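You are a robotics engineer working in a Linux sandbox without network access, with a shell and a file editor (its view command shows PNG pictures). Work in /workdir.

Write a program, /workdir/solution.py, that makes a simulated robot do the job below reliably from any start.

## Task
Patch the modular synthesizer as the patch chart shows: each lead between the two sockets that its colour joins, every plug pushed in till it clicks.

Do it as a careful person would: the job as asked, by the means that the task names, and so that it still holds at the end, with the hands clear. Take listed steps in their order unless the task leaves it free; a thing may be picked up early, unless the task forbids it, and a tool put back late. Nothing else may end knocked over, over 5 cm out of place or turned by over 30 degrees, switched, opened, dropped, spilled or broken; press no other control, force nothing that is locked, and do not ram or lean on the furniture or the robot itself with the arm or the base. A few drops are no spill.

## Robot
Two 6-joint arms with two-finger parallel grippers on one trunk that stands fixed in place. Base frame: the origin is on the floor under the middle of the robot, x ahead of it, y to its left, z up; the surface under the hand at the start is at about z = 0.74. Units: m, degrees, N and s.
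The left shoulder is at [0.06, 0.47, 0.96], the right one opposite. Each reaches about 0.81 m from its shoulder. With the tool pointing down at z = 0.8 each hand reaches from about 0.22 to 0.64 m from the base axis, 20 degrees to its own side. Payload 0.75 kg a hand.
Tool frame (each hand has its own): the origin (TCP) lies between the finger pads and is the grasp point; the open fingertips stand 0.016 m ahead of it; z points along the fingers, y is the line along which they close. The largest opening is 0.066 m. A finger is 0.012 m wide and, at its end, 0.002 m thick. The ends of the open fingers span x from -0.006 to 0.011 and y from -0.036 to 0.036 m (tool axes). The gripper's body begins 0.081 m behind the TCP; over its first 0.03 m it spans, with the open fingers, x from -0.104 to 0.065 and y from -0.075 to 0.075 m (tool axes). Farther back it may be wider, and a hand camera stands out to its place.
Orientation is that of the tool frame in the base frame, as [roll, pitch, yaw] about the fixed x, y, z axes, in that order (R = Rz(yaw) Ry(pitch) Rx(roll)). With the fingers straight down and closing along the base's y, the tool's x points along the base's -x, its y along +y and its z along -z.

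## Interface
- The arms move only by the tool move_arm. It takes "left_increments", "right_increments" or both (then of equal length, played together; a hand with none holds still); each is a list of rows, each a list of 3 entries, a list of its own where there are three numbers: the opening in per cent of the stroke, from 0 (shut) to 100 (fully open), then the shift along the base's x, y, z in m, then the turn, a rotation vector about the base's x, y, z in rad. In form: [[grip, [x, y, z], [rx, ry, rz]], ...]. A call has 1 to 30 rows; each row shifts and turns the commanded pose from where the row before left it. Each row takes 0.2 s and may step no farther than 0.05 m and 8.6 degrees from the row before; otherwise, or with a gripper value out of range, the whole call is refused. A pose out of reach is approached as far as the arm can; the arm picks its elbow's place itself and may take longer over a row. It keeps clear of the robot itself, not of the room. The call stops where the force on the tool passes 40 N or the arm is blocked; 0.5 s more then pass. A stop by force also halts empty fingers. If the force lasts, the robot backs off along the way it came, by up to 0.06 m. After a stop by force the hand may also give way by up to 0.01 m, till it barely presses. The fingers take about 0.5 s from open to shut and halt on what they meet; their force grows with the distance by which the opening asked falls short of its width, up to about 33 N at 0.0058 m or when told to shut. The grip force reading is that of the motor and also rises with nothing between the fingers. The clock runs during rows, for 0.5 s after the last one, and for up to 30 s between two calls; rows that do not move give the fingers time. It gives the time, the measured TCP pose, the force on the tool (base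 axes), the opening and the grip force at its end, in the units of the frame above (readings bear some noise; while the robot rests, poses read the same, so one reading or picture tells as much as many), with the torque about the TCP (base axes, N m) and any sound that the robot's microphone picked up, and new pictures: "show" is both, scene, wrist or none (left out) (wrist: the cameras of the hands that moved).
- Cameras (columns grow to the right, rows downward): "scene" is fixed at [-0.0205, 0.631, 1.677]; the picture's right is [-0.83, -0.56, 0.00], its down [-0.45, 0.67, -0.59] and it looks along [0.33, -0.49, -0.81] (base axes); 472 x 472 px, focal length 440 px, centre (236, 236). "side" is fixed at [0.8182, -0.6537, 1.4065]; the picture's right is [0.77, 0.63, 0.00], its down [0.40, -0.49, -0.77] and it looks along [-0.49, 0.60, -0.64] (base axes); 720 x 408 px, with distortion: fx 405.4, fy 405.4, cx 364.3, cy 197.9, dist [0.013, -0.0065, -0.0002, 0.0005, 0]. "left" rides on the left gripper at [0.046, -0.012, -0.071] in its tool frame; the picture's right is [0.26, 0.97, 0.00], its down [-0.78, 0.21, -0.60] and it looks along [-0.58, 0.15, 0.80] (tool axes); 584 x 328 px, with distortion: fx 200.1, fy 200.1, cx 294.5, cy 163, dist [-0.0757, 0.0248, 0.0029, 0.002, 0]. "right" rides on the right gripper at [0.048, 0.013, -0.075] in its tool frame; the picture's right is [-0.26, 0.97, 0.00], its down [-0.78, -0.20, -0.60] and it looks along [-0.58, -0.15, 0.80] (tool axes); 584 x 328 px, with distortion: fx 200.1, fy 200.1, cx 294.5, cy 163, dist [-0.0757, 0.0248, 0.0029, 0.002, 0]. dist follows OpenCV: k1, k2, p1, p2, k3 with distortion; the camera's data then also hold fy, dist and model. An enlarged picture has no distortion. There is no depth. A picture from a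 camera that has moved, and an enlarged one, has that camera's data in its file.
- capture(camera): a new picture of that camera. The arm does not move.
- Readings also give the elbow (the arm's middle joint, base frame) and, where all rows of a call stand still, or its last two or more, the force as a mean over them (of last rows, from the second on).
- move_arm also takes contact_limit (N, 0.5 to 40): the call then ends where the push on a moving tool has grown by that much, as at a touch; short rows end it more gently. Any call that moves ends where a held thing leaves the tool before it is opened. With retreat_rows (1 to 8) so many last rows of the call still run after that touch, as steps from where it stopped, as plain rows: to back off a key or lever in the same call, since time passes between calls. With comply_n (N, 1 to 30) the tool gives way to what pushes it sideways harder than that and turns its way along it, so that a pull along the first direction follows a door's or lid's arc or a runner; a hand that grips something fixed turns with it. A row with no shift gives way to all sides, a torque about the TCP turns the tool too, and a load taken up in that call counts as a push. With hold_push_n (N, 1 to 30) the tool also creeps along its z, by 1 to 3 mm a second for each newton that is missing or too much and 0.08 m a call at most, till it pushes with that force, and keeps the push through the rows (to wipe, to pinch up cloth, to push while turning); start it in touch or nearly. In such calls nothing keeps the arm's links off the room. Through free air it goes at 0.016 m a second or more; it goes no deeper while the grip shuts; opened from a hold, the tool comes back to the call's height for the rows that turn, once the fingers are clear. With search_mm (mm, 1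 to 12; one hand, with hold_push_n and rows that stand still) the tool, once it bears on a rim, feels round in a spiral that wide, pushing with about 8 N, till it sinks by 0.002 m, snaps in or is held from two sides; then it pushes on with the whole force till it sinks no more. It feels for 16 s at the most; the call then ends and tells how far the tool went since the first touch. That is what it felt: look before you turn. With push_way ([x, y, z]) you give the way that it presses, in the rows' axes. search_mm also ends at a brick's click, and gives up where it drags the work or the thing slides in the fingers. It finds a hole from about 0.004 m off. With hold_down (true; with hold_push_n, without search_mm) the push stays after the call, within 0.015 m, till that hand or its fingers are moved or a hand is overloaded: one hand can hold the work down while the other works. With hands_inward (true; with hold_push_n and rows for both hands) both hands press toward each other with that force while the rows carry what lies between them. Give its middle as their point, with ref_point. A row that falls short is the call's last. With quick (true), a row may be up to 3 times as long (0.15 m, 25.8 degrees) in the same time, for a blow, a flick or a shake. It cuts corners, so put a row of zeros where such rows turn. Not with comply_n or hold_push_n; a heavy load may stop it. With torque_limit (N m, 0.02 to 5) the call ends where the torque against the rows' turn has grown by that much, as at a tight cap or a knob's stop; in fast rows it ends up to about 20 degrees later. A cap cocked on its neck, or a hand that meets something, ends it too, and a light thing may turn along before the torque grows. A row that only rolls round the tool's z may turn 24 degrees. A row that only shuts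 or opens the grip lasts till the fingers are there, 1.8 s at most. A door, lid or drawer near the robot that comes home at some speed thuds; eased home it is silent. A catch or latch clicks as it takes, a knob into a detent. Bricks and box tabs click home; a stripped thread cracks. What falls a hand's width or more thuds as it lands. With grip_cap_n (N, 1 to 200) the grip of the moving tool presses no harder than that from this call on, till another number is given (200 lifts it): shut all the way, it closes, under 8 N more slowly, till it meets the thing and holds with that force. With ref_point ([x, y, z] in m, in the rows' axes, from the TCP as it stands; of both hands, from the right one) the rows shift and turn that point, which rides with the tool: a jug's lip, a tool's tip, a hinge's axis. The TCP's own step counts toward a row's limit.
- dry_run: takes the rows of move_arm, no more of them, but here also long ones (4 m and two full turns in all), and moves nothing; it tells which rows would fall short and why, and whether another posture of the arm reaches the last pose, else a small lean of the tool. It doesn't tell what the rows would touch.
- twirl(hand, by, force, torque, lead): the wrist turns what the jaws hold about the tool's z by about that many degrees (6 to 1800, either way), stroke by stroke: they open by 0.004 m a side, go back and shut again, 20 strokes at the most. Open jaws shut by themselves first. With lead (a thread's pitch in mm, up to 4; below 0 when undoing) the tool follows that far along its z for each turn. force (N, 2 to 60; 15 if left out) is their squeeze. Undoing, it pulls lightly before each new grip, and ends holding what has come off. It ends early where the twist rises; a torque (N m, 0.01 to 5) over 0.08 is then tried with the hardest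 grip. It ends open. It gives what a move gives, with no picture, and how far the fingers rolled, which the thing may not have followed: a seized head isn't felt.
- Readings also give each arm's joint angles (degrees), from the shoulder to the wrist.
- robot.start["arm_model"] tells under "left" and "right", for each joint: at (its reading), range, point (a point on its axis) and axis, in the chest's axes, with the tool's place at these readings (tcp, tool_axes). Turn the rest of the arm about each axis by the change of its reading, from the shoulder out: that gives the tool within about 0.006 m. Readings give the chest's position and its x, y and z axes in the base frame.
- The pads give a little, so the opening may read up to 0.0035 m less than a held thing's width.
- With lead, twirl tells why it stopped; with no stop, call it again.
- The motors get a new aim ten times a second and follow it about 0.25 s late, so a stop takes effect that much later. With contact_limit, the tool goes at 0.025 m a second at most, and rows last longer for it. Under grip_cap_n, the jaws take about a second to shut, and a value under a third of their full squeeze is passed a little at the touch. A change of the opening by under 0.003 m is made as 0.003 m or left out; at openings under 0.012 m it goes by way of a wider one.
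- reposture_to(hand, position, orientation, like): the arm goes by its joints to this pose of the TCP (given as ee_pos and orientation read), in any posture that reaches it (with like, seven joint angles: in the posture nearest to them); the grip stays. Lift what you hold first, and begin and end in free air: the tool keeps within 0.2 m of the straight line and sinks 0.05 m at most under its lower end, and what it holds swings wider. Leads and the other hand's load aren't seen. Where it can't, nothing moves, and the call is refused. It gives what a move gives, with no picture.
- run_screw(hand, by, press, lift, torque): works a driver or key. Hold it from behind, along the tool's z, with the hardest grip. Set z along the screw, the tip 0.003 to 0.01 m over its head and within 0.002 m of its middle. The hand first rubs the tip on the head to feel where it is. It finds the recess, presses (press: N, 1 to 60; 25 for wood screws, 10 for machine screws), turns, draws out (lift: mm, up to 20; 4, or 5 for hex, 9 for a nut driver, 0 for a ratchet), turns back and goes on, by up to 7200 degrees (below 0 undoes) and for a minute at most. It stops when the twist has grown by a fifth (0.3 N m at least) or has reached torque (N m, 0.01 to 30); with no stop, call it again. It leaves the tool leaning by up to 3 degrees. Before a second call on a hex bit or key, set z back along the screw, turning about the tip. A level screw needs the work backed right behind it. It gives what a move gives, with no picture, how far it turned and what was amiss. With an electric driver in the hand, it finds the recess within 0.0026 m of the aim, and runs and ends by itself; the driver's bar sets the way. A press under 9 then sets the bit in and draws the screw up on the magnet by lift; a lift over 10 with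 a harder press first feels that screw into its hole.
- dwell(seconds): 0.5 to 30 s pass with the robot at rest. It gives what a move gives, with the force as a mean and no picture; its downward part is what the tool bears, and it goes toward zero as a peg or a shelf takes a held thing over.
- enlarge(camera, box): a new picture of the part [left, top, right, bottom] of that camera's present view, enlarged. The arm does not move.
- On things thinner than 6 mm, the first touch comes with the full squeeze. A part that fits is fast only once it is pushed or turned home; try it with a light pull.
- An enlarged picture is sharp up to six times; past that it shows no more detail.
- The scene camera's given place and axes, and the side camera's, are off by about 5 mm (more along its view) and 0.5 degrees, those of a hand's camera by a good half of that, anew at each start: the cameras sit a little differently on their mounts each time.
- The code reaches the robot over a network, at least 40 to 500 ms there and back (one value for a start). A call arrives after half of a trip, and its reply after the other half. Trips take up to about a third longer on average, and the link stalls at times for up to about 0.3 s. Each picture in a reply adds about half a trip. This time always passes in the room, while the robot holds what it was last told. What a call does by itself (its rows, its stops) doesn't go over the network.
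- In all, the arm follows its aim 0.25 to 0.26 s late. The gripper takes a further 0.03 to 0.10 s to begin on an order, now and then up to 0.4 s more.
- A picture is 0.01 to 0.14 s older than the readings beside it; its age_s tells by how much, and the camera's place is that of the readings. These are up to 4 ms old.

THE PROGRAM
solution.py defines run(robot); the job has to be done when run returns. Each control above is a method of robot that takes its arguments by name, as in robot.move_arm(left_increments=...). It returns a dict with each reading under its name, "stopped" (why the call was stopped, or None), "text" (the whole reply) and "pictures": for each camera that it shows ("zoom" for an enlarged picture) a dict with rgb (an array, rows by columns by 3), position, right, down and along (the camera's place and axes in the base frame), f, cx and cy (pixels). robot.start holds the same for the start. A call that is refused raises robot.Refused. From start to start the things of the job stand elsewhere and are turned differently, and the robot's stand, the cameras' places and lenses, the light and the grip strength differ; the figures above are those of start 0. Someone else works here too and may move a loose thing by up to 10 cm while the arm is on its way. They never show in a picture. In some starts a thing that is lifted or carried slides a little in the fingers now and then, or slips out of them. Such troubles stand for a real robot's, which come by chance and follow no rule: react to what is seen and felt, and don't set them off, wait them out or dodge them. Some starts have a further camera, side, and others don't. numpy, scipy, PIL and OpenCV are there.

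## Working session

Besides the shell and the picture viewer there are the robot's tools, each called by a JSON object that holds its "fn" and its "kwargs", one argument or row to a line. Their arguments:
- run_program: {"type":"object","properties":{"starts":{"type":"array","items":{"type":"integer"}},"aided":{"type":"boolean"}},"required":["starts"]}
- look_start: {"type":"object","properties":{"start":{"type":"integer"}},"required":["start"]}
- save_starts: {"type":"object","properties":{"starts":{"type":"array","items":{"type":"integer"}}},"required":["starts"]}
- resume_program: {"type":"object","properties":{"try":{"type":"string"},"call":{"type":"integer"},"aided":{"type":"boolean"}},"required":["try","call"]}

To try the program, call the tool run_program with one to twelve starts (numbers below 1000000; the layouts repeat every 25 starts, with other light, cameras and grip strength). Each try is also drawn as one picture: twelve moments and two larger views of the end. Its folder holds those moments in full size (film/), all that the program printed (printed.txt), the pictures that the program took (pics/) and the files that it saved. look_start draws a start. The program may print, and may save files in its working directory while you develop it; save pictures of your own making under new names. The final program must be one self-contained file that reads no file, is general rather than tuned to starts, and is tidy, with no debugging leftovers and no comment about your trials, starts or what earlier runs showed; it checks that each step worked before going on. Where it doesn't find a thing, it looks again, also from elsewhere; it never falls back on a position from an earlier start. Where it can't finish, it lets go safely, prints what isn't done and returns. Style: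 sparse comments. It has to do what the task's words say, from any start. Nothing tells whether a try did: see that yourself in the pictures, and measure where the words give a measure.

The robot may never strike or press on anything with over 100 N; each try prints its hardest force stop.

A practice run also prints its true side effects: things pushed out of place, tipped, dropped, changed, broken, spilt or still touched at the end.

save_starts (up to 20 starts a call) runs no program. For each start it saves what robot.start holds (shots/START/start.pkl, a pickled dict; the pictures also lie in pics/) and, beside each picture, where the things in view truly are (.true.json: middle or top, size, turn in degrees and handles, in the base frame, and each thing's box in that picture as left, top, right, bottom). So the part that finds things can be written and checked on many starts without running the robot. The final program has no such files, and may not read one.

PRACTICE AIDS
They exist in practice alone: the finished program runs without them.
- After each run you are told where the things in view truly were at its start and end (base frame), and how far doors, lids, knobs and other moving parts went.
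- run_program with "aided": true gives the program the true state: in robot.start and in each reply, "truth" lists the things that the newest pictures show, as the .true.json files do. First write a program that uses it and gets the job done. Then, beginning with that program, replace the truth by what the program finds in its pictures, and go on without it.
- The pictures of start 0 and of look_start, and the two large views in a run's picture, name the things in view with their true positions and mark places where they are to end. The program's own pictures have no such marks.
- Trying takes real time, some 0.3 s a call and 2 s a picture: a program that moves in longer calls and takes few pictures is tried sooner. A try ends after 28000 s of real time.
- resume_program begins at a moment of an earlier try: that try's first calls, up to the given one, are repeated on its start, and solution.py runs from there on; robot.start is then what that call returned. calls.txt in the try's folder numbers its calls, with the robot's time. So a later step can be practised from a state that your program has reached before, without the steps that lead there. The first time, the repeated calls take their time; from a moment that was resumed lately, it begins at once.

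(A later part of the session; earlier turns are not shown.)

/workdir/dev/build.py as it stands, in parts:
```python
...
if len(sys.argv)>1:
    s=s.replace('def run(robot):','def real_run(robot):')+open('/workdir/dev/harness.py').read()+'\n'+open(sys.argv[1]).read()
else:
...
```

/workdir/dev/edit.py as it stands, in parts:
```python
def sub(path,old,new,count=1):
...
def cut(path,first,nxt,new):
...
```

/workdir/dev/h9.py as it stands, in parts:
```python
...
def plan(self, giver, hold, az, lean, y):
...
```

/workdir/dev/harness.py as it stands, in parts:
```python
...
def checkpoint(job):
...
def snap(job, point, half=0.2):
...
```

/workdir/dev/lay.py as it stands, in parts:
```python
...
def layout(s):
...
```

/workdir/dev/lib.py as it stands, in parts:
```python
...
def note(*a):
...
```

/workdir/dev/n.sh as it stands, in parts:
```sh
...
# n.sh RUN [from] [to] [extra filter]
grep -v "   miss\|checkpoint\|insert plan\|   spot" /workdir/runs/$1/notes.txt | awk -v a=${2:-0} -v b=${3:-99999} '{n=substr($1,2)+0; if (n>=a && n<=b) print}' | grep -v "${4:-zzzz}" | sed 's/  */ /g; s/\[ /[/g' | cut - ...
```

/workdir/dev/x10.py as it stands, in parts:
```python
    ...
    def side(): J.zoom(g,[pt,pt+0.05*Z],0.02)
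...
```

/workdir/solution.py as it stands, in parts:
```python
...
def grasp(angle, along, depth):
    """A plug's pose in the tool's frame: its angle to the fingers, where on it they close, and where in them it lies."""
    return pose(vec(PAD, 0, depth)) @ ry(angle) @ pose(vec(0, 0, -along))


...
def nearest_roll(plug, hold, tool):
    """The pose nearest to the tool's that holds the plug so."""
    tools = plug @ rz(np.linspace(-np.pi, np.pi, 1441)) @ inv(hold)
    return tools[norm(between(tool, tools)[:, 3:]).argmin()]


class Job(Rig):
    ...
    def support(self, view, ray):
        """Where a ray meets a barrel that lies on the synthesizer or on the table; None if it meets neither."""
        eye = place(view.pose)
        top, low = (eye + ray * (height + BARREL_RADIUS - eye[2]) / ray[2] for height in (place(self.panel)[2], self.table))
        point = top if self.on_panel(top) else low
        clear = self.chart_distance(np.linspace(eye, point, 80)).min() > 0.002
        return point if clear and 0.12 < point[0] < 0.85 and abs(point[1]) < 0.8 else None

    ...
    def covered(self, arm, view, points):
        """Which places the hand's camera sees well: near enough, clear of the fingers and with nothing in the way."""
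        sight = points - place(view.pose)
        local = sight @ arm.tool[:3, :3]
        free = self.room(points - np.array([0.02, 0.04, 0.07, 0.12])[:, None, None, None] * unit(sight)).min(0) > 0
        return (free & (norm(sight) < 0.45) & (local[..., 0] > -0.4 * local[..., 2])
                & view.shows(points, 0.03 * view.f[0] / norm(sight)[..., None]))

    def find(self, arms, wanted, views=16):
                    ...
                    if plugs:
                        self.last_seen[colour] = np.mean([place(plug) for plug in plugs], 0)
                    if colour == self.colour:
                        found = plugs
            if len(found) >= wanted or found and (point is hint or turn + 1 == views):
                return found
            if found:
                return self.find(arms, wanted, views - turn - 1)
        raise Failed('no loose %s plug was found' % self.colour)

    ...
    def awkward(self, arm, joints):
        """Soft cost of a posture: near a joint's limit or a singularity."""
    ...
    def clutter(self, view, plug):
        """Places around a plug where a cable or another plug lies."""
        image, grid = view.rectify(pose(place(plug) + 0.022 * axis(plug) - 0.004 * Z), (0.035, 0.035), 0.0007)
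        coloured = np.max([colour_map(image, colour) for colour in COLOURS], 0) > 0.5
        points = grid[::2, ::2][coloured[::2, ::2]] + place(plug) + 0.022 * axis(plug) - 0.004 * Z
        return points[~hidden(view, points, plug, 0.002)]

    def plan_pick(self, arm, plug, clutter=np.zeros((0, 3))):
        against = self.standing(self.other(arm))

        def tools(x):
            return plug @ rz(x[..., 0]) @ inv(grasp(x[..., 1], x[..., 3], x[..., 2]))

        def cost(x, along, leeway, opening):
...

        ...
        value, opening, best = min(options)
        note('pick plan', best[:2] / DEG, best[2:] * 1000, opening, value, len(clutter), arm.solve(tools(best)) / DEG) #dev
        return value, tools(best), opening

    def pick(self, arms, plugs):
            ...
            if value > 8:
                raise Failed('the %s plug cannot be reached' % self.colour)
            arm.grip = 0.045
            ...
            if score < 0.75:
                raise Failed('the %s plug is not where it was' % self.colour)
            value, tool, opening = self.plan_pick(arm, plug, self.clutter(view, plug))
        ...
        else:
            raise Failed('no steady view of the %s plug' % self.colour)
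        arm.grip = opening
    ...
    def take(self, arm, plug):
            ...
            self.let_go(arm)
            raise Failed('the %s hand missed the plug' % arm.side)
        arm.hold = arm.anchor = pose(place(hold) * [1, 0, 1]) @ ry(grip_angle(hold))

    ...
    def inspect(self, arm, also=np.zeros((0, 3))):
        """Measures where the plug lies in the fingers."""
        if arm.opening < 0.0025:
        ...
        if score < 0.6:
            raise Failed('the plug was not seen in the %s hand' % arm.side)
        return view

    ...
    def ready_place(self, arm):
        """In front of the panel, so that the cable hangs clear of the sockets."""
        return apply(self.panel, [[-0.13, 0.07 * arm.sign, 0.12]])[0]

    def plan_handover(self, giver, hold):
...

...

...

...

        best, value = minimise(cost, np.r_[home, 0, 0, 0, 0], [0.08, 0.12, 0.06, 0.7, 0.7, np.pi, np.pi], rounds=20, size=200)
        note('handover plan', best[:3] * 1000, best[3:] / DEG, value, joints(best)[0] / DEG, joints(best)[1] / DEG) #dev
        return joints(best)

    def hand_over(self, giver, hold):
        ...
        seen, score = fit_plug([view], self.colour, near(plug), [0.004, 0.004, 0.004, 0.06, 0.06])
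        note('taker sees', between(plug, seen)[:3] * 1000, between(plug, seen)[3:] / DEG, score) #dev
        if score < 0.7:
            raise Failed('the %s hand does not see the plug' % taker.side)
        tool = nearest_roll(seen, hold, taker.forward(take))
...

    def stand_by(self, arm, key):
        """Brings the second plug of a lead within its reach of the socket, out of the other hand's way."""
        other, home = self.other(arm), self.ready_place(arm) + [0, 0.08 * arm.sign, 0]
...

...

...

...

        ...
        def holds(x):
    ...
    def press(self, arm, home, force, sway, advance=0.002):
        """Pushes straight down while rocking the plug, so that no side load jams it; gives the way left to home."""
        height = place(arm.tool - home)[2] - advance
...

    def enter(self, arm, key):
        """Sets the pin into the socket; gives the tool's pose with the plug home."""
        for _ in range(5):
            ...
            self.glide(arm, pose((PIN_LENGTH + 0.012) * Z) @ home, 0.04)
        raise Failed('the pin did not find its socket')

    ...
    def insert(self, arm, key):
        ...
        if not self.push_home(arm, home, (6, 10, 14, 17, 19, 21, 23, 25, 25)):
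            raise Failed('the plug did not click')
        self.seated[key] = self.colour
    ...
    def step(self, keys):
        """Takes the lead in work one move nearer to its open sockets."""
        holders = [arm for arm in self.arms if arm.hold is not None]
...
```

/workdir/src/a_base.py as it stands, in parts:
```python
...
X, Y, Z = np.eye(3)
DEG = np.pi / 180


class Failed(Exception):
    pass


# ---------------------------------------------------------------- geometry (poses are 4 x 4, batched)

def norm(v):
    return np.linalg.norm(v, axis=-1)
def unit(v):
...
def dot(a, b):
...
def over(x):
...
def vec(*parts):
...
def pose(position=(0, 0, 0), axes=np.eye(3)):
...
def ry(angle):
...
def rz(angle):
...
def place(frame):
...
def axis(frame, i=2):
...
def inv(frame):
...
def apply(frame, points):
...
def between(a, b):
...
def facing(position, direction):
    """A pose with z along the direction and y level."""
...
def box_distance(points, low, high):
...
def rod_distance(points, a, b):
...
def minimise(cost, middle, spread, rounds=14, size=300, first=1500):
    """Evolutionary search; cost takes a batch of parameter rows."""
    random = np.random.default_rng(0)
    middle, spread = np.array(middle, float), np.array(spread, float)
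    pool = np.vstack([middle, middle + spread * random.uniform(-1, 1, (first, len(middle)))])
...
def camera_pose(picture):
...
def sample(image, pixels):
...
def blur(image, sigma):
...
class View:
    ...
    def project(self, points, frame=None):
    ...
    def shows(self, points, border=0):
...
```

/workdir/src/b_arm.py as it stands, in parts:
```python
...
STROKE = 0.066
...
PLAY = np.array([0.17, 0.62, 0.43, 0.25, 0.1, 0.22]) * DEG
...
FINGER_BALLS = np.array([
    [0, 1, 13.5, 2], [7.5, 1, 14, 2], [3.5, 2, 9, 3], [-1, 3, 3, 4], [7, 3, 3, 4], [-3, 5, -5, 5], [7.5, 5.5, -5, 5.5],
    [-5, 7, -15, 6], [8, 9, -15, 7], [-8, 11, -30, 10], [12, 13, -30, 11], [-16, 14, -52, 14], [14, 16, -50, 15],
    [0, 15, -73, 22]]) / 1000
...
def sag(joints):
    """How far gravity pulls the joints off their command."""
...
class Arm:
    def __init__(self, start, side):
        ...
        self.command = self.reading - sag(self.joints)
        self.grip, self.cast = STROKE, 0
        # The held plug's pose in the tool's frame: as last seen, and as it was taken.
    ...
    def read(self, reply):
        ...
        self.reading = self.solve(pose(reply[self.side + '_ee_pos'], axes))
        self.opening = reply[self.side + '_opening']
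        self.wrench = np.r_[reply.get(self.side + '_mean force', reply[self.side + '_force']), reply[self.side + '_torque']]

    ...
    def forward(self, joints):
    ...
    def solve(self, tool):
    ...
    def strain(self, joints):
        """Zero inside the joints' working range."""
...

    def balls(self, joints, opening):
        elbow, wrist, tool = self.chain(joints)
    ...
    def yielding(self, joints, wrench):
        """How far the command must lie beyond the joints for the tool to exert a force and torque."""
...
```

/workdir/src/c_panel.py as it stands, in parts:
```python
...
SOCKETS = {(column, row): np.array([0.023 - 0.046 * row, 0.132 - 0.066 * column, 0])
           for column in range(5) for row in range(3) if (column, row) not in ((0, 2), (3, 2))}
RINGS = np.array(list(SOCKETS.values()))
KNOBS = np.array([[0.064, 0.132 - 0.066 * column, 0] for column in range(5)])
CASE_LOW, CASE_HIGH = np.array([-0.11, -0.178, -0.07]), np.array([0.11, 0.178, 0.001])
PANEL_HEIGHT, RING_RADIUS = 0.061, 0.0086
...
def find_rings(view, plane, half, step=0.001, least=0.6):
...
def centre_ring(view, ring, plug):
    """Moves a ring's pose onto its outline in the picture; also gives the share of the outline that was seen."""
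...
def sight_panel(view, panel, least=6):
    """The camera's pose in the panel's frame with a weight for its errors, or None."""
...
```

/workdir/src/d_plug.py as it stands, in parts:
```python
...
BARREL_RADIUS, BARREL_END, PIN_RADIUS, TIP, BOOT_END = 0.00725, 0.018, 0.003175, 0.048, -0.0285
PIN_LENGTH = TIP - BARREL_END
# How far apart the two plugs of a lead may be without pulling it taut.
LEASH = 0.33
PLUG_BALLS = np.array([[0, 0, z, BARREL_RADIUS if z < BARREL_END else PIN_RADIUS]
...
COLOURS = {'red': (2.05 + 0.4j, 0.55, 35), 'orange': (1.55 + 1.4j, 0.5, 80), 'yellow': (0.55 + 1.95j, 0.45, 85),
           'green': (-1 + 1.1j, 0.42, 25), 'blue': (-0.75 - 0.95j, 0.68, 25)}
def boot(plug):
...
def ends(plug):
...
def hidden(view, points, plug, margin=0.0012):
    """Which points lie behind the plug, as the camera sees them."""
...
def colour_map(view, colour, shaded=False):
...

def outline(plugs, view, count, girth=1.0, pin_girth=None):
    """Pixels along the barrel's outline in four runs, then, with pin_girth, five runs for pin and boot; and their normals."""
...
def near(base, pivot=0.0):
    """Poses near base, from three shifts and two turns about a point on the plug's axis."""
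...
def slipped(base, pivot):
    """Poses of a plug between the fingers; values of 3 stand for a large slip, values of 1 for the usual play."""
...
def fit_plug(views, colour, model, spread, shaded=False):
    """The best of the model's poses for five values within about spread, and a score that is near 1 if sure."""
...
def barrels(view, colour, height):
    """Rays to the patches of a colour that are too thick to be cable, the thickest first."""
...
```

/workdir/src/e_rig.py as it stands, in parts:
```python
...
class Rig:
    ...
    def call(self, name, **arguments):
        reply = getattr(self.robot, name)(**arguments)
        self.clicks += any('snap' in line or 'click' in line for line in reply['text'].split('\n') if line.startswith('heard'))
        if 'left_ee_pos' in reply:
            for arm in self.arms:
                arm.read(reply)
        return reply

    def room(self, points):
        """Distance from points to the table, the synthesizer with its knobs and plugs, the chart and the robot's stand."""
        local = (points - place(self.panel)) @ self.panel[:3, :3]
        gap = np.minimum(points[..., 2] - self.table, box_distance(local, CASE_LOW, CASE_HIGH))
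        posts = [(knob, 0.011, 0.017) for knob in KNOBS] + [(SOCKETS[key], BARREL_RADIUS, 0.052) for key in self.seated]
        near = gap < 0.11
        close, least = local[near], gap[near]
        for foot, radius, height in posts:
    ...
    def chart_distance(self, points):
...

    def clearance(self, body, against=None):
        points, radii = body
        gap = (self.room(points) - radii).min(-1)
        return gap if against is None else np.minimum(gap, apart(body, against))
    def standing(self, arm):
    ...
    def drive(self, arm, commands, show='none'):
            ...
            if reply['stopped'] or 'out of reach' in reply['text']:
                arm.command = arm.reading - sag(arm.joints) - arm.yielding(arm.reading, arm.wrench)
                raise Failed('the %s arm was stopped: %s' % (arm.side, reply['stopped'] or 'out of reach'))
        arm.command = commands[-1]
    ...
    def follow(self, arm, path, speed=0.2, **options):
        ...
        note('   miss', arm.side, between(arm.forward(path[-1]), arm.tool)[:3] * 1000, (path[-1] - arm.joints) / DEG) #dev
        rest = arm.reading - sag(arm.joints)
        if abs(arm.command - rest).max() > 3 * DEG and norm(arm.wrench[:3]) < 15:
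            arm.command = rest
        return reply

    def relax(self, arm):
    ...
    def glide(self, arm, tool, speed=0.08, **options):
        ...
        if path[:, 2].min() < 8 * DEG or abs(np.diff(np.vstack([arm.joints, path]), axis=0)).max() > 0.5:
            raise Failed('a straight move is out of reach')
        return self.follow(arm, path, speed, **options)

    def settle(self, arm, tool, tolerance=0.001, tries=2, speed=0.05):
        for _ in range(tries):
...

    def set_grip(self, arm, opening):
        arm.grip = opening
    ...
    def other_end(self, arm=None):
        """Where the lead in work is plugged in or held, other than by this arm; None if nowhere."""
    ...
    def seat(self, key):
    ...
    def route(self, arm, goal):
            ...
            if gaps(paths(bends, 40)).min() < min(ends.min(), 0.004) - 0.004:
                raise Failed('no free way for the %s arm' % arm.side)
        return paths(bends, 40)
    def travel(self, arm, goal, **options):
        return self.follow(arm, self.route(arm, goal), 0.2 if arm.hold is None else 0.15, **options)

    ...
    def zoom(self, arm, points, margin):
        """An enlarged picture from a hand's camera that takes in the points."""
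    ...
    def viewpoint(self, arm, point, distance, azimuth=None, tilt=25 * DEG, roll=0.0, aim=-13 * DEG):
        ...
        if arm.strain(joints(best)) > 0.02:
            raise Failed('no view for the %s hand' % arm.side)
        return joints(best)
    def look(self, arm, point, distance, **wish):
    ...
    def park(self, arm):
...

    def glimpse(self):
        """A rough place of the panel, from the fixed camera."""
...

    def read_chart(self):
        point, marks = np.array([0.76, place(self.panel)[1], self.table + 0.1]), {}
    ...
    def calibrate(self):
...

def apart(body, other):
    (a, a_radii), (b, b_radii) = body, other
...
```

View /workdir/view/m1.png

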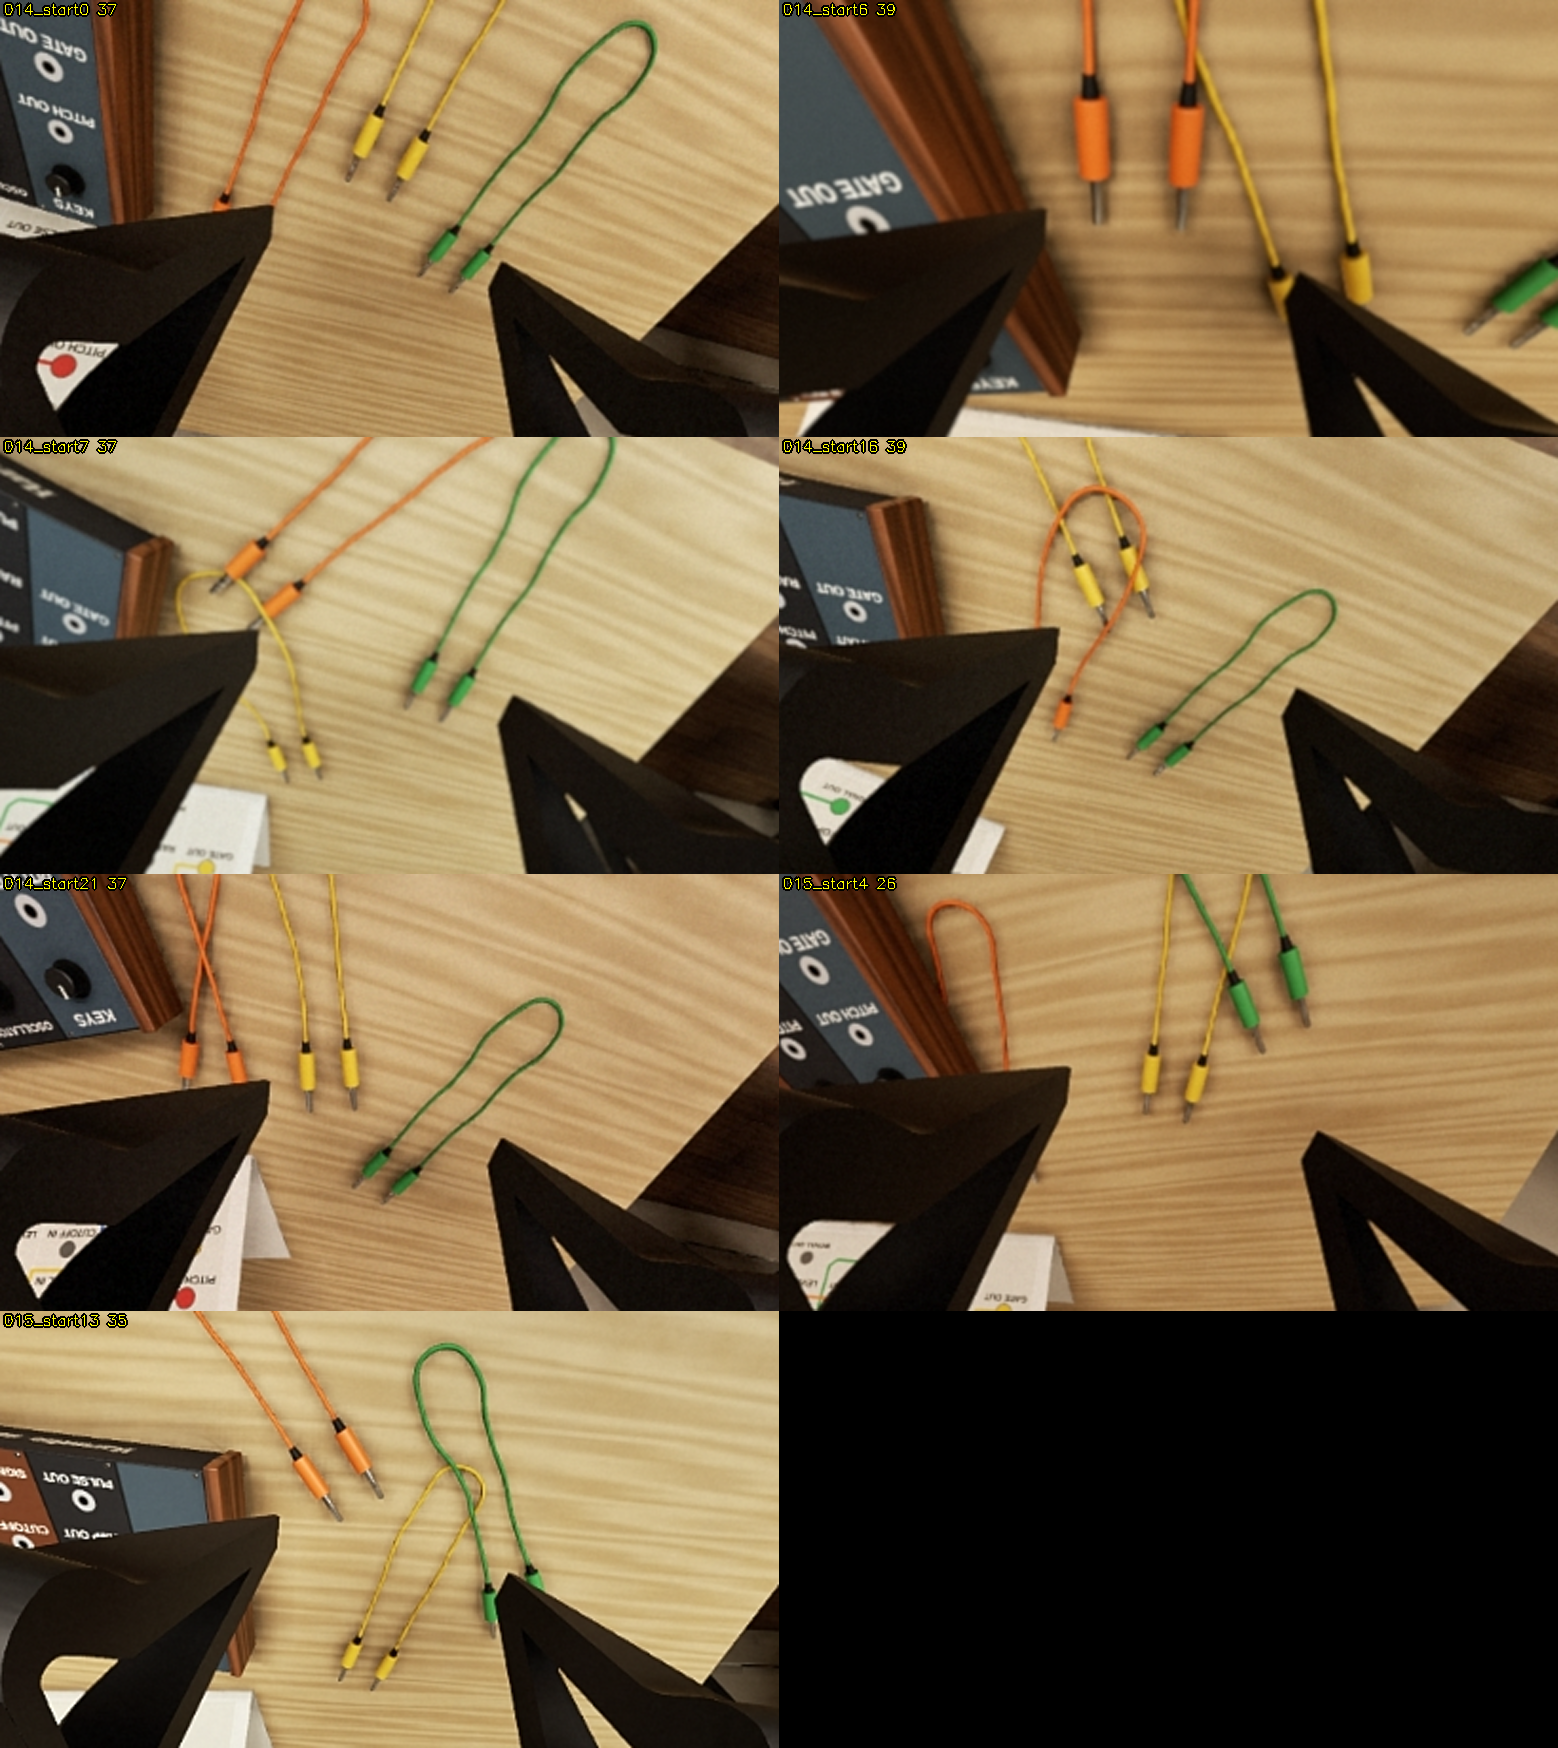

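```bash
cd /workdir && cat > src/f_job.py <<'EOF'


# ---------------------------------------------------------------- finding loose plugs

class Finder(Rig):
    def __init__(self, robot):
        super().__init__(robot)
        self.last_seen = {}

    def case_distance(self, points):
        return box_distance((points - place(self.panel)) @ self.panel[:3, :3] * [1, 1, 0] - 0.03 * Z, CASE_LOW, CASE_HIGH)

    def support(self, view, ray):
        """Where a ray meets a barrel that lies on the synthesizer or on the table; None if it meets neither."""
        eye = place(view.pose)
        top, low = (eye + ray * (height + BARREL_RADIUS - eye[2]) / ray[2] for height in (place(self.panel)[2], self.table))
        point = top if self.case_distance(top) < 0 else low
        clear = self.chart_distance(np.linspace(eye, point, 80)).min() > 0.002
        return point if clear and 0.12 < point[0] < 0.85 and abs(point[1]) < 0.8 else None

    def locate(self, view, colour, guess):
        """A loose plug near a guessed place, with its score: lying flat if that fits, else in any pose."""
        ray = unit(guess - place(view.pose))
        point, flat = self.support(view, ray), (None, -1)
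        if point is not None:
            flat = fit_plug([view], colour, near(facing(point, X)), [0.002, 0.015, 0.015, 6.3, 0.2])
        if flat[1] > 0.8:
            return flat
        sight = facing(guess - 0.01 * ray, ray)
        plug, score = fit_plug([view], colour, lambda x: pose(apply(sight, x[..., None, :3])[..., 0, :]) @ rz(x[..., 3])
                               @ ry(np.pi / 2 + x[..., 4]), [0.015, 0.015, 0.05, 6.3, 1.6])
        return (plug, score - 0.1) if score - 0.1 > flat[1] and self.room(ends(plug)).min() > -0.006 else flat

    def spot(self, arm, view):
        """The loose plugs of the lead in work that a picture shows."""
        known = [self.seat(key) for key in self.seated if self.seated[key] == self.colour]
        known += [each.tool @ each.hold for each in self.arms if each.hold is not None]
        found = []
        for ray in barrels(view, self.colour, self.table + BARREL_RADIUS)[:6]:
            point = self.support(view, ray)
            if point is None or len(found + known) > 1 or any(hidden(view, point, plug, 0.004) for plug in known + found):
                continue
            plug, score = self.locate(view, self.colour, point)
            note('   spot', self.colour, place(plug) * 1000, axis(plug), score) #dev
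            if 0.45 < score < 0.85:
                plug, score = self.locate(self.zoom(arm, place(plug), 0.055), self.colour, place(plug))
                note('   spot zoomed', place(plug) * 1000, axis(plug), score) #dev
            if (score > 0.7 and view.shows(place(plug) + np.outer([-0.025, 0.025], axis(plug))).all()
                    and all(norm(place(plug) - place(each)) > 0.012 for each in found)):
                found.append(plug)
        return found

    def remember(self, view):
        """Notes where the leads that come later seem to lie."""
        for colour in set(COLOURS) - set(self.last_seen) - {self.colour}:
            for ray in barrels(view, colour, self.table + BARREL_RADIUS)[:3]:
                point = self.support(view, ray)
                if point is not None and self.case_distance(point) > 0 and self.locate(view, colour, point)[1] > 0.7:
                    self.last_seen[colour] = point
                    break

    def covered(self, arm, view, points):
        """Which places the hand's camera sees well: near enough, clear of the fingers and with nothing in the way."""
        sight = points - place(view.pose)
        local = sight @ arm.tool[:3, :3]
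        free = self.room(points - np.array([0.02, 0.04, 0.07, 0.12])[:, None, None, None] * unit(sight)).min(0) > 0
        return (free & (norm(sight) < 0.45) & (local[..., 0] > -0.4 * local[..., 2])
                & view.shows(points, 0.03 * view.f[0] / norm(sight)[..., None]))

    def find(self, arms, views=14):
        """Loose plugs of the lead in work; looks at the likeliest place not yet seen till one is found."""
        points = vec(*np.mgrid[0.22:0.8:0.02, -0.72:0.73:0.02], self.table + BARREL_RADIUS)
        points[self.case_distance(points) < 0, 2] += PANEL_HEIGHT
        aside = points[..., 1] - place(self.panel)[1]
        hint, tether = self.last_seen.get(self.colour), self.other_end()
        if hint is None:
            odds = np.exp(-((points[..., 0] - 0.55) / 0.15) ** 2 - ((abs(aside) - 0.32) / 0.2) ** 2) + 0.01
        else:
            odds = np.exp(-norm((points - hint)[..., :2]) / 0.07) + 0.001
        odds *= (self.chart_distance(points) > 0.005) * (1 if tether is None else norm(points - tether) < CORD + 0.08)
        odds *= np.max([arm.sign * aside > -0.15 for arm in arms], 0)
        for turn in range(views):
            point = points.reshape(-1, 3)[blur(odds, 2.5).argmax()]
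            arm = max(arms, key=lambda arm: arm.sign * (point - place(self.panel))[1])
            if len(arms) > 1:
                self.park(self.other(arm))
            arm.grip = STROKE
            odds *= np.where(norm((points - point)[..., :2]) < 0.05, 0.3, 1)
            try:
                view = self.look(arm, point, 0.34 if hint is None else 0.27, tilt=(8, 20, 0)[turn % 3] * DEG, aim=-15 * DEG)
            except Unreachable:
                continue
            odds *= np.where(self.covered(arm, view, points), 0.02, 1)
            self.remember(view)
            found = self.spot(arm, view)
            note('find', self.colour, point, [place(each) * 1000 for each in found]) #dev
            if found:
                self.last_seen[self.colour] = np.mean([place(plug) for plug in found], 0)
                return found
        raise Failed('no loose %s plug was found' % self.colour)


# ---------------------------------------------------------------- handling plugs

PAD = 0.0037
# Places along a plug where the fingers close on it.
PIN_GRIP, NECK_GRIP, BARREL_GRIP, REAR_GRIP = 0.034, 0.011, -0.004, -0.009


def grasp(angle, along, depth):
    """A plug's pose in the tool's frame: its angle to the fingers, where on it they close, and where in them it lies."""
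    return pose(vec(PAD, 0, depth)) @ ry(angle) @ pose(vec(0, 0, -along))


def grip_place(hold):
    return dot([PAD, 0, 0.008] - place(hold), axis(hold))


def grip_angle(hold):
    return np.arctan2(hold[0, 2], hold[2, 2])


def from_behind(hold):
    return 8 * DEG < grip_angle(hold) < 50 * DEG and grip_place(hold) < 0.008 and norm(np.cross(
        [PAD, 0, 0.006] - place(hold), axis(hold))) < 0.007


def fits(opening, hold):
    """Whether the fingers' opening is that of this grip."""
    return 0.0035 < opening < 0.0065 if grip_place(hold) > BARREL_END + 0.003 else 0.0115 < opening < 0.0155


def nearest_roll(plug, hold, tool):
    """The pose nearest to the tool's that holds the plug so."""
    tools = plug @ rz(np.linspace(-np.pi, np.pi, 1441)) @ inv(hold)
    return tools[norm(between(tool, tools)[:, 3:]).argmin()]


def posed(x):
    """A plug's pose from its place, heading and slope."""
    return pose(x[..., :3]) @ rz(x[..., 3]) @ ry(np.pi / 2 + x[..., 4])


def dangling(tool, hold):
    """Soft cost of a hand's attitude: from behind, the cable has to hang away from the camera."""
    if from_behind(hold):
        return 5 * axis(tool, 1)[..., 2] ** 2 + 3 * over(-axis(tool, 0)[..., 2])
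    return 2 * over(axis(tool)[..., 2] + 0.3)


class Handler(Finder):
    def ready_place(self, arm):
        """In front of the panel, so that the cable hangs clear of the sockets."""
        return apply(self.panel, [[-0.13, 0.08 * arm.sign, 0.13]])[0]

    def open_place(self, arm):
        return np.array([0.44, place(self.panel)[1] + 0.32 * arm.sign, self.table + BARREL_RADIUS])

    def clutter(self, view, plug):
        """Places around a plug where a cable or another plug lies."""
        points = place(plug) + vec(*np.mgrid[-0.06:0.06:0.0014, -0.06:0.06:0.0014], -0.004).reshape(-1, 3)
        points = points[rod_distance(points, *ends(plug)) < 0.022]
        points = points[sample(coloured(view), view.project(points)) > 0.5]
        return points[~hidden(view, points, plug, 0.002)]

    def plan_pick(self, arm, plug, by_pin=True, clutter=np.zeros((0, 3))):
        against = self.standing(self.other(arm))

        def tools(x):
            return plug @ rz(x[..., 0]) @ inv(grasp(x[..., 1], x[..., 3], x[..., 2]))

        def cost(x, along, leeway, opening):
            tool = tools(x)
            q, before = arm.solve(tool), arm.solve(tool @ pose(-0.045 * Z))
            gap = self.clearance(self.body(arm, q, opening), against)
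            local = abs(apply(inv(tool), clutter) - [PAD, 0, 0])
            caught = ((local[..., 0] < 0.008) & (local[..., 1] < opening / 2 + 0.004)).sum(-1)
            return (arm.awkward(q) + 30 * arm.strain(before) + 2000 * over(-gap) + 8 * axis(tool, 1)[..., 2] ** 2
                    + 0.5 * (x[..., 1] + 80 * DEG) ** 2 + 300 * over(x[..., 2] - 0.012) + 30 * abs(x[..., 2] - 0.004)
                    + 0.1 * ((x[..., 3] - along) / leeway) ** 4 + np.minimum(0.06 * caught, 1.5 + 0.01 * caught))

        pin, barrel = [(PIN_GRIP, 0.004, 0.022), (PIN_GRIP, 0.004, 0.014)], [(REAR_GRIP, 0.004, 0.027), (REAR_GRIP, 0.004, 0.022)]
        options = []
        for (along, leeway, opening), penalty in zip(pin + barrel if by_pin else barrel + pin, (0, 0.3, 1.5, 1.8)):
            if not options or min(options)[0] > penalty + 0.3:
                best, value = minimise(lambda x: cost(x, along, leeway, opening), [0, -75 * DEG, 0.009, along],
                                       [np.pi, 50 * DEG, 0.005, leeway], size=200, first=1000)
                options.append((value + penalty, opening, best))
        value, opening, best = min(options)
        note('   pick plan', arm.side, best[:2] / DEG, best[2:] * 1000, opening, value, len(clutter), arm.solve(tools(best)) / DEG) #dev
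        return value, tools(best), opening

    def pick(self, arm, plug, by_pin):
        value, tool, opening = self.plan_pick(arm, plug, by_pin)
        for _ in range(3):
            if value > 10:
                raise Failed('the %s plug cannot be reached' % self.colour)
            arm.grip = 0.045
            self.travel(arm, arm.solve(tool @ pose(-0.045 * Z)))
            view = self.zoom(arm, ends(plug), 0.025)
            plug, score = self.locate(view, self.colour, place(plug))
            if score < 0.7:
                raise Failed('the %s plug is not where it was' % self.colour)
            value, tool, opening = self.plan_pick(arm, plug, by_pin, self.clutter(view, plug))
            note('close', place(plug) * 1000, self.table * 1000, axis(plug), score, 'plan', value, opening * 1000) #dev
            miss = between(arm.tool, tool @ pose(-0.045 * Z))
            if value < 10 and norm(miss[:3]) < 0.035 and norm(miss[3:]) < 25 * DEG:
                break
        else:
            raise Failed('no steady view of the %s plug' % self.colour)
        arm.grip = opening
        self.glide(arm, tool @ pose(-0.016 * Z))
        self.settle(arm, tool @ pose(-0.014 * Z), 0.0035)
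        self.glide(arm, tool @ pose(0.001 * Z), 0.04)
        self.take(arm, plug, tool)
        self.glide(arm, pose(0.05 * Z) @ arm.tool)
        self.inspect(arm)

    def take(self, arm, plug, tool):
        hold = inv(arm.tool) @ plug
        note('at grip', between(tool, arm.tool)[:3] * 1000, arm.wrench[:3]) #dev
        self.set_grip(arm, 0)
        note('gripped', arm.side, arm.opening * 1000, place(hold) * 1000) #dev
        if not fits(arm.opening, hold):
            self.let_go(arm)
            raise Failed('the %s hand missed the plug' % arm.side)
        arm.hold = arm.anchor = pose(place(hold) * [1, 0, 1]) @ ry(grip_angle(hold))

    def let_go(self, arm, back=0.05):
        arm.hold = None
        self.set_grip(arm, 0.026)
        self.glide(arm, arm.tool @ pose(-back * Z))

    def inspect(self, arm, also=np.zeros((0, 3))):
        """Measures where the plug lies in the fingers."""
        if not fits(arm.opening, arm.anchor):
            raise Failed('the %s hand has lost its grip on the plug' % arm.side)
        view = self.zoom(arm, np.vstack([ends(arm.tool @ arm.hold), also]), 0.018)
        plug, score = fit_plug([view], self.colour, slipped(arm.tool @ arm.anchor, grip_place(arm.anchor)), np.full(5, 3.0), True)
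        hold = inv(arm.tool) @ plug
        note('in hand', arm.side, place(hold) * 1000, float(grip_angle(hold) / DEG), 'along', grip_place(hold) * 1000, 'score', score, arm.opening * 1000) #dev
        if score < 0.6:
            raise Failed('the plug was not seen in the %s hand' % arm.side)
        arm.hold = hold
        return view

    def carry(self, arm, home, more=lambda plugs, body: 0):
        """Brings the held plug near a place; more adds to the cost of a pose."""
        against = self.standing(self.other(arm))

        def joints(x):
            return arm.solve(posed(x) @ rz(x[..., 5]) @ inv(arm.hold))

        def cost(x):
            q = joints(x)
            body = self.body(arm, q, hold=arm.hold)
            return (arm.awkward(q) + 200 * over(0.04 - self.clearance(body, against)) + dangling(arm.forward(q), arm.hold)
                    + 0.2 * x[..., 3] ** 2 + x[..., 4] ** 2 + 60 * norm(x[..., :3] - home) ** 2 + more(posed(x), body))

        best, value = minimise(cost, np.r_[home, 0, 0.2, 0], [0.08, 0.1, 0.06, 1.5, 0.6, np.pi], size=150, first=800)
        note('carry', arm.side, best[:3] * 1000, best[3:] / DEG, value) #dev
        self.travel(arm, joints(best))

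    def trailing(self, mate, held):
        """Where a lead's loose plug ends up when the other one is carried to a place."""
        toward = (held - boot(mate)) * [1, 1, 0]
        drag = norm(toward) - np.sqrt(over(CORD ** 2 - (held[2] - self.table) ** 2))
        return facing(place(mate) + drag * unit(toward), -unit(toward)) if drag > 0.01 else mate

    def tow(self, arm, mate):
        """Draws the lead's other plug into the open if it would be left where the hand can hardly get at it."""
        if self.plan_pick(arm, self.trailing(mate, self.ready_place(arm)))[0] > 1.2:
            goal = self.open_place(arm)
            self.carry(arm, goal + 0.2 * unit((goal - place(mate)) * [1, 1, 0]) + 0.33 * Z)
            mate = facing(goal, X)
        self.last_seen[self.colour] = place(self.trailing(mate, self.ready_place(arm)))

    def put_down(self, arm):
        """Lays the plug on the open table, its pin pointing ahead."""
        home, tether, against = self.open_place(arm), self.other_end(arm), self.standing(self.other(arm))

        def tools(x):
            return posed(x) @ rz(x[..., 5]) @ inv(arm.hold)

        def cost(x):
            q, plug = arm.solve(tools(x)), ends(posed(x))
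            gap = self.clearance(self.body(arm, q, 0.026, arm.hold), against)
            out = arm.awkward(q) + 2000 * over(0.002 - gap) + 100 * (x[..., 2] - self.table) + 10 * norm(x[..., :3] - home) ** 2
            out += 60 * over(0.06 - self.case_distance(plug)).max(-1) + 0.5 * x[..., 3] ** 2 + 2 * axis(tools(x), 1)[..., 2] ** 2
            return out if tether is None else out + 60 * over(norm(plug[..., 0, :] - tether) - LEASH)

        best, value = minimise(cost, np.r_[home + [-0.06, -0.1 * arm.sign, 0.02], 0, 0.4, 0], [0.15, 0.25, 0.025, 1, 0.7, np.pi], rounds=20)
        note('put down', arm.side, best[:3] * 1000, best[3:] / DEG, value) #dev
        self.travel(arm, arm.solve(pose(0.06 * Z) @ tools(best)))
        self.glide(arm, tools(best), 0.06)
        self.last_seen[self.colour] = best[:3]
        self.let_go(arm)

    def plan_handover(self, giver, hold):
        taker, tether, home = self.other(giver), self.other_end(giver), self.ready_place(giver)

        def joints(x):
            tool = posed(x) @ rz(x[..., 6]) @ inv(hold)
            return (giver.solve(posed(x) @ rz(x[..., 5]) @ inv(giver.hold)), taker.solve(tool),
                    taker.solve(tool @ pose(-0.045 * Z)))

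        def cost(x):
            give, take, before = joints(x)
            a, b = self.body(giver, give, 0.022), self.body(taker, take, 0.032)
            eye = place(taker.forward(before) @ taker.mount)
            sight = np.linspace(eye, x[..., :3], 6, axis=-2)[..., :5, :], np.full(5, 0.008)
            out = giver.awkward(give) + taker.awkward(take) + 30 * taker.strain(before)
            out += 200 * (over(0.03 - self.clearance(a)) + over(0.03 - self.clearance(b)) + over(0.012 - apart(a, b)))
            out += 40 * (over(0.028 - np.minimum(apart(bulk(a), b), apart(a, bulk(b)))) + over(-apart(sight, a)))
            out += dangling(giver.forward(give), giver.hold) + dangling(taker.forward(take), hold)
            out += 0.3 * x[..., 3] ** 2 + 2 * (x[..., 4] - 0.35) ** 2 + 30 * norm(x[..., :3] - home) ** 2
            # So that the turn toward the socket leaves the cable on the giver's side.
            out += from_behind(hold) * over(-taker.sign * take[..., 5])
            return out if tether is None else out + 40 * over(norm(boot(posed(x)) - tether) - LEASH)

        best, value = minimise(cost, np.r_[home, 0, 0.35, 0, np.pi], [0.06, 0.08, 0.04, 1, 0.4, np.pi, 0.5 if from_behind(hold) else np.pi],
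                               rounds=18, size=150, first=1000)
        note('handover plan', best[:3] * 1000, best[3:] / DEG, value, joints(best)[0] / DEG, joints(best)[1] / DEG) #dev
        return joints(best)

    def hand_over(self, giver, hold):
        taker = self.other(giver)
        give, take, before = self.plan_handover(giver, hold)
        if apart(self.body(giver, give, hold=giver.hold), self.standing(taker)) < 0.03:
            self.park(taker)
        planned = giver.hold
        self.travel(giver, give)
        self.inspect(giver)
        if norm(ends(giver.hold) - ends(planned)).max() > 0.012:
            return
        taker.grip = 0.04
        self.travel(taker, before)
        plug = giver.tool @ giver.hold
        seen, score = fit_plug([self.zoom(taker, ends(plug), 0.02)], self.colour, near(plug), [0.005, 0.005, 0.005, 0.08, 0.08], True)
        note('taker sees', between(plug, seen)[:3] * 1000, between(plug, seen)[3:] / DEG, score) #dev
        if score < 0.65:
            raise Failed('the %s hand does not see the plug' % taker.side)
        tool = nearest_roll(seen, hold, taker.forward(take))
        taker.grip = 0.03
        self.glide(taker, tool @ pose(-0.025 * Z))
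        self.glide(taker, tool, 0.05)
        self.settle(taker, tool, 0.0025)
        snap(self, place(seen), 0.25) #dev
        self.take(taker, seen, tool)
        self.let_go(giver)
        self.inspect(taker)


# ---------------------------------------------------------------- the job

def shoulder_hold(angle):
    """The fingers shut on the boot, their tips against the back of the barrel."""
    return pose([0.0075, 0, 0.0163]) @ ry(angle) @ pose(0.0183 * Z)


def behind_hold(angle):
    return grasp(angle, BARREL_GRIP, 0.004)


class Job(Handler):
    def __init__(self, robot):
        super().__init__(robot)
        self.patch, self.unclicked = {}, set()

    def plan_insert(self, arm, key, holds=behind_hold):
        """Cost, tool's pose and grip angle for a plug that is home; holds gives the grip for an angle."""
        ring = place(self.seat(key)) - BARREL_END * Z
        others = np.array([place(self.seat(each)) + z * Z for each in self.seated if each != key for z in (0, 0.02, 0.04)] + [Z]) - ring

        def tools(x):
            return self.seat(key) @ rz(x[..., 0]) @ inv(holds(x[..., 1]))

        def cost(x):
            tool = tools(x)
            q, before = arm.solve(tool), arm.solve(pose(0.08 * Z) @ tool)
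            gap = self.clearance(self.body(arm, q, 0.024), without=key)
            sight = unit(place(tool @ arm.mount) + 0.044 * Z - ring)[..., None, :]
            blocked = over(0.018 - np.where(dot(others, sight) > 0, norm(np.cross(others, sight)), 1)).max(-1)
            return arm.awkward(q) + arm.awkward(before) + 300 * over(0.004 - gap) + 40 * blocked + 3 * (x[..., 1] - 25 * DEG) ** 2

        best, value = minimise(cost, [0, 33 * DEG], [np.pi, 15 * DEG], rounds=8, size=100, first=500)
        note('insert plan', arm.side, key, best / DEG, value, arm.solve(tools(best)) / DEG) #dev
        return value, tools(best), grip_angle(holds(best[1]))

    def stand_by(self, arm, key, tool):
        """Brings the second plug of a lead within its reach of the socket, out of the other hand's way."""
        other = self.other(arm)
        bodies = [self.body(other, other.solve(each), 0.03, other.hold) for each in (tool, pose(0.09 * Z) @ tool)]
        tethers = np.array([boot(self.seat(key)), boot(self.seat(key)) + 0.09 * Z, self.other_end(arm)])
        self.carry(arm, self.ready_place(arm) + 0.07 * arm.sign * Y, lambda plugs, body: (
            sum(100 * over(0.06 - apart(body, each)) for each in bodies)
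            + 60 * over(norm(boot(plugs)[..., None, :] - tethers) - LEASH + 0.02).max(-1)))

    def line_up(self, arm, key):
        """The tool's pose with its plug home in the socket, from a picture of both; also the ring's pose and the picture."""
        ring = self.panel @ pose(SOCKETS[key])
        view = self.inspect(arm, [place(ring)])
        if not from_behind(arm.hold):
            raise Failed('the plug has slipped in the fingers')
        seen, share = centre_ring(view, ring, arm.tool @ arm.hold)
        note('ring', place(inv(ring) @ seen) * 1000, share, 'tip', apply(inv(seen), ends(arm.tool @ arm.hold))[1] * 1000) #dev
        ring = seen if share > 0.3 else ring
        return nearest_roll(ring @ pose(BARREL_END * Z) @ ry(np.pi), arm.hold, arm.tool), ring, view

    def press(self, arm, home, force, sway, advance=0.003):
        """Pushes straight down while rocking the plug, so that no side load jams it; gives the way left to home."""
        height = place(arm.tool - home)[2] - advance
        joints = arm.solve(pose(height * Z) @ home)
        friction = 0.8 * PLAY * np.sign(arm.solve(pose((height - 0.004) * Z) @ home) - joints) * [0, 1, 1, 0, 0, 0]
        turn, radius = np.arange(12) * np.pi / 4, sway * np.array([0.4, 0.8, 1, 1, 1, 1, 0.8, 0.6, 0.5, 0.4, 0.2, 0])
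        commands = joints - arm.offset - sag(joints) + friction + arm.yielding(
            joints, vec(radius * np.cos(turn), radius * np.sin(turn), -force, 0, 0, 0))
        commands += np.outer(over(1 - np.arange(1, 13) / 3), arm.command - commands[-1])
        self.drive(arm, commands)
        note('press', force, (place(arm.tool) - place(home)) * 1000, arm.wrench[:3], self.clicks) #dev
        return place(arm.tool - home)[2]

    def free_side(self, arm, view, ring):
        """A step from the ring's middle to where no cable lies."""
        turn = np.arange(16) * np.pi / 8
        steps = 0.009 * vec(np.cos(turn), np.sin(turn), 0)
        points = place(ring) + steps[:, None] * np.array([0.4, 0.7, 1, 1.3])[:, None] + 0.002 * Z
        cable = np.where(hidden(view, points, arm.tool @ arm.hold), 0.1, sample(coloured(view), view.project(points))).mean(1)
        return steps[ndimage.gaussian_filter1d(cable, 1.5, mode='wrap').argmin()]

    def enter(self, arm, key):
        """Sets the pin into the socket; gives the tool's pose with the plug home."""
        error = np.zeros(3)
        for attempt in range(5):
            home, ring, view = self.line_up(arm, key)
            home = pose(-error) @ home
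            above = pose((PIN_LENGTH + 0.014) * Z) @ home
            if norm(ends(arm.tool @ arm.hold) - ends(above @ arm.hold)).max() > 0.007:
                self.glide(arm, above, 0.04)
                home, ring, view = self.line_up(arm, key)
                home = pose(-error) @ home
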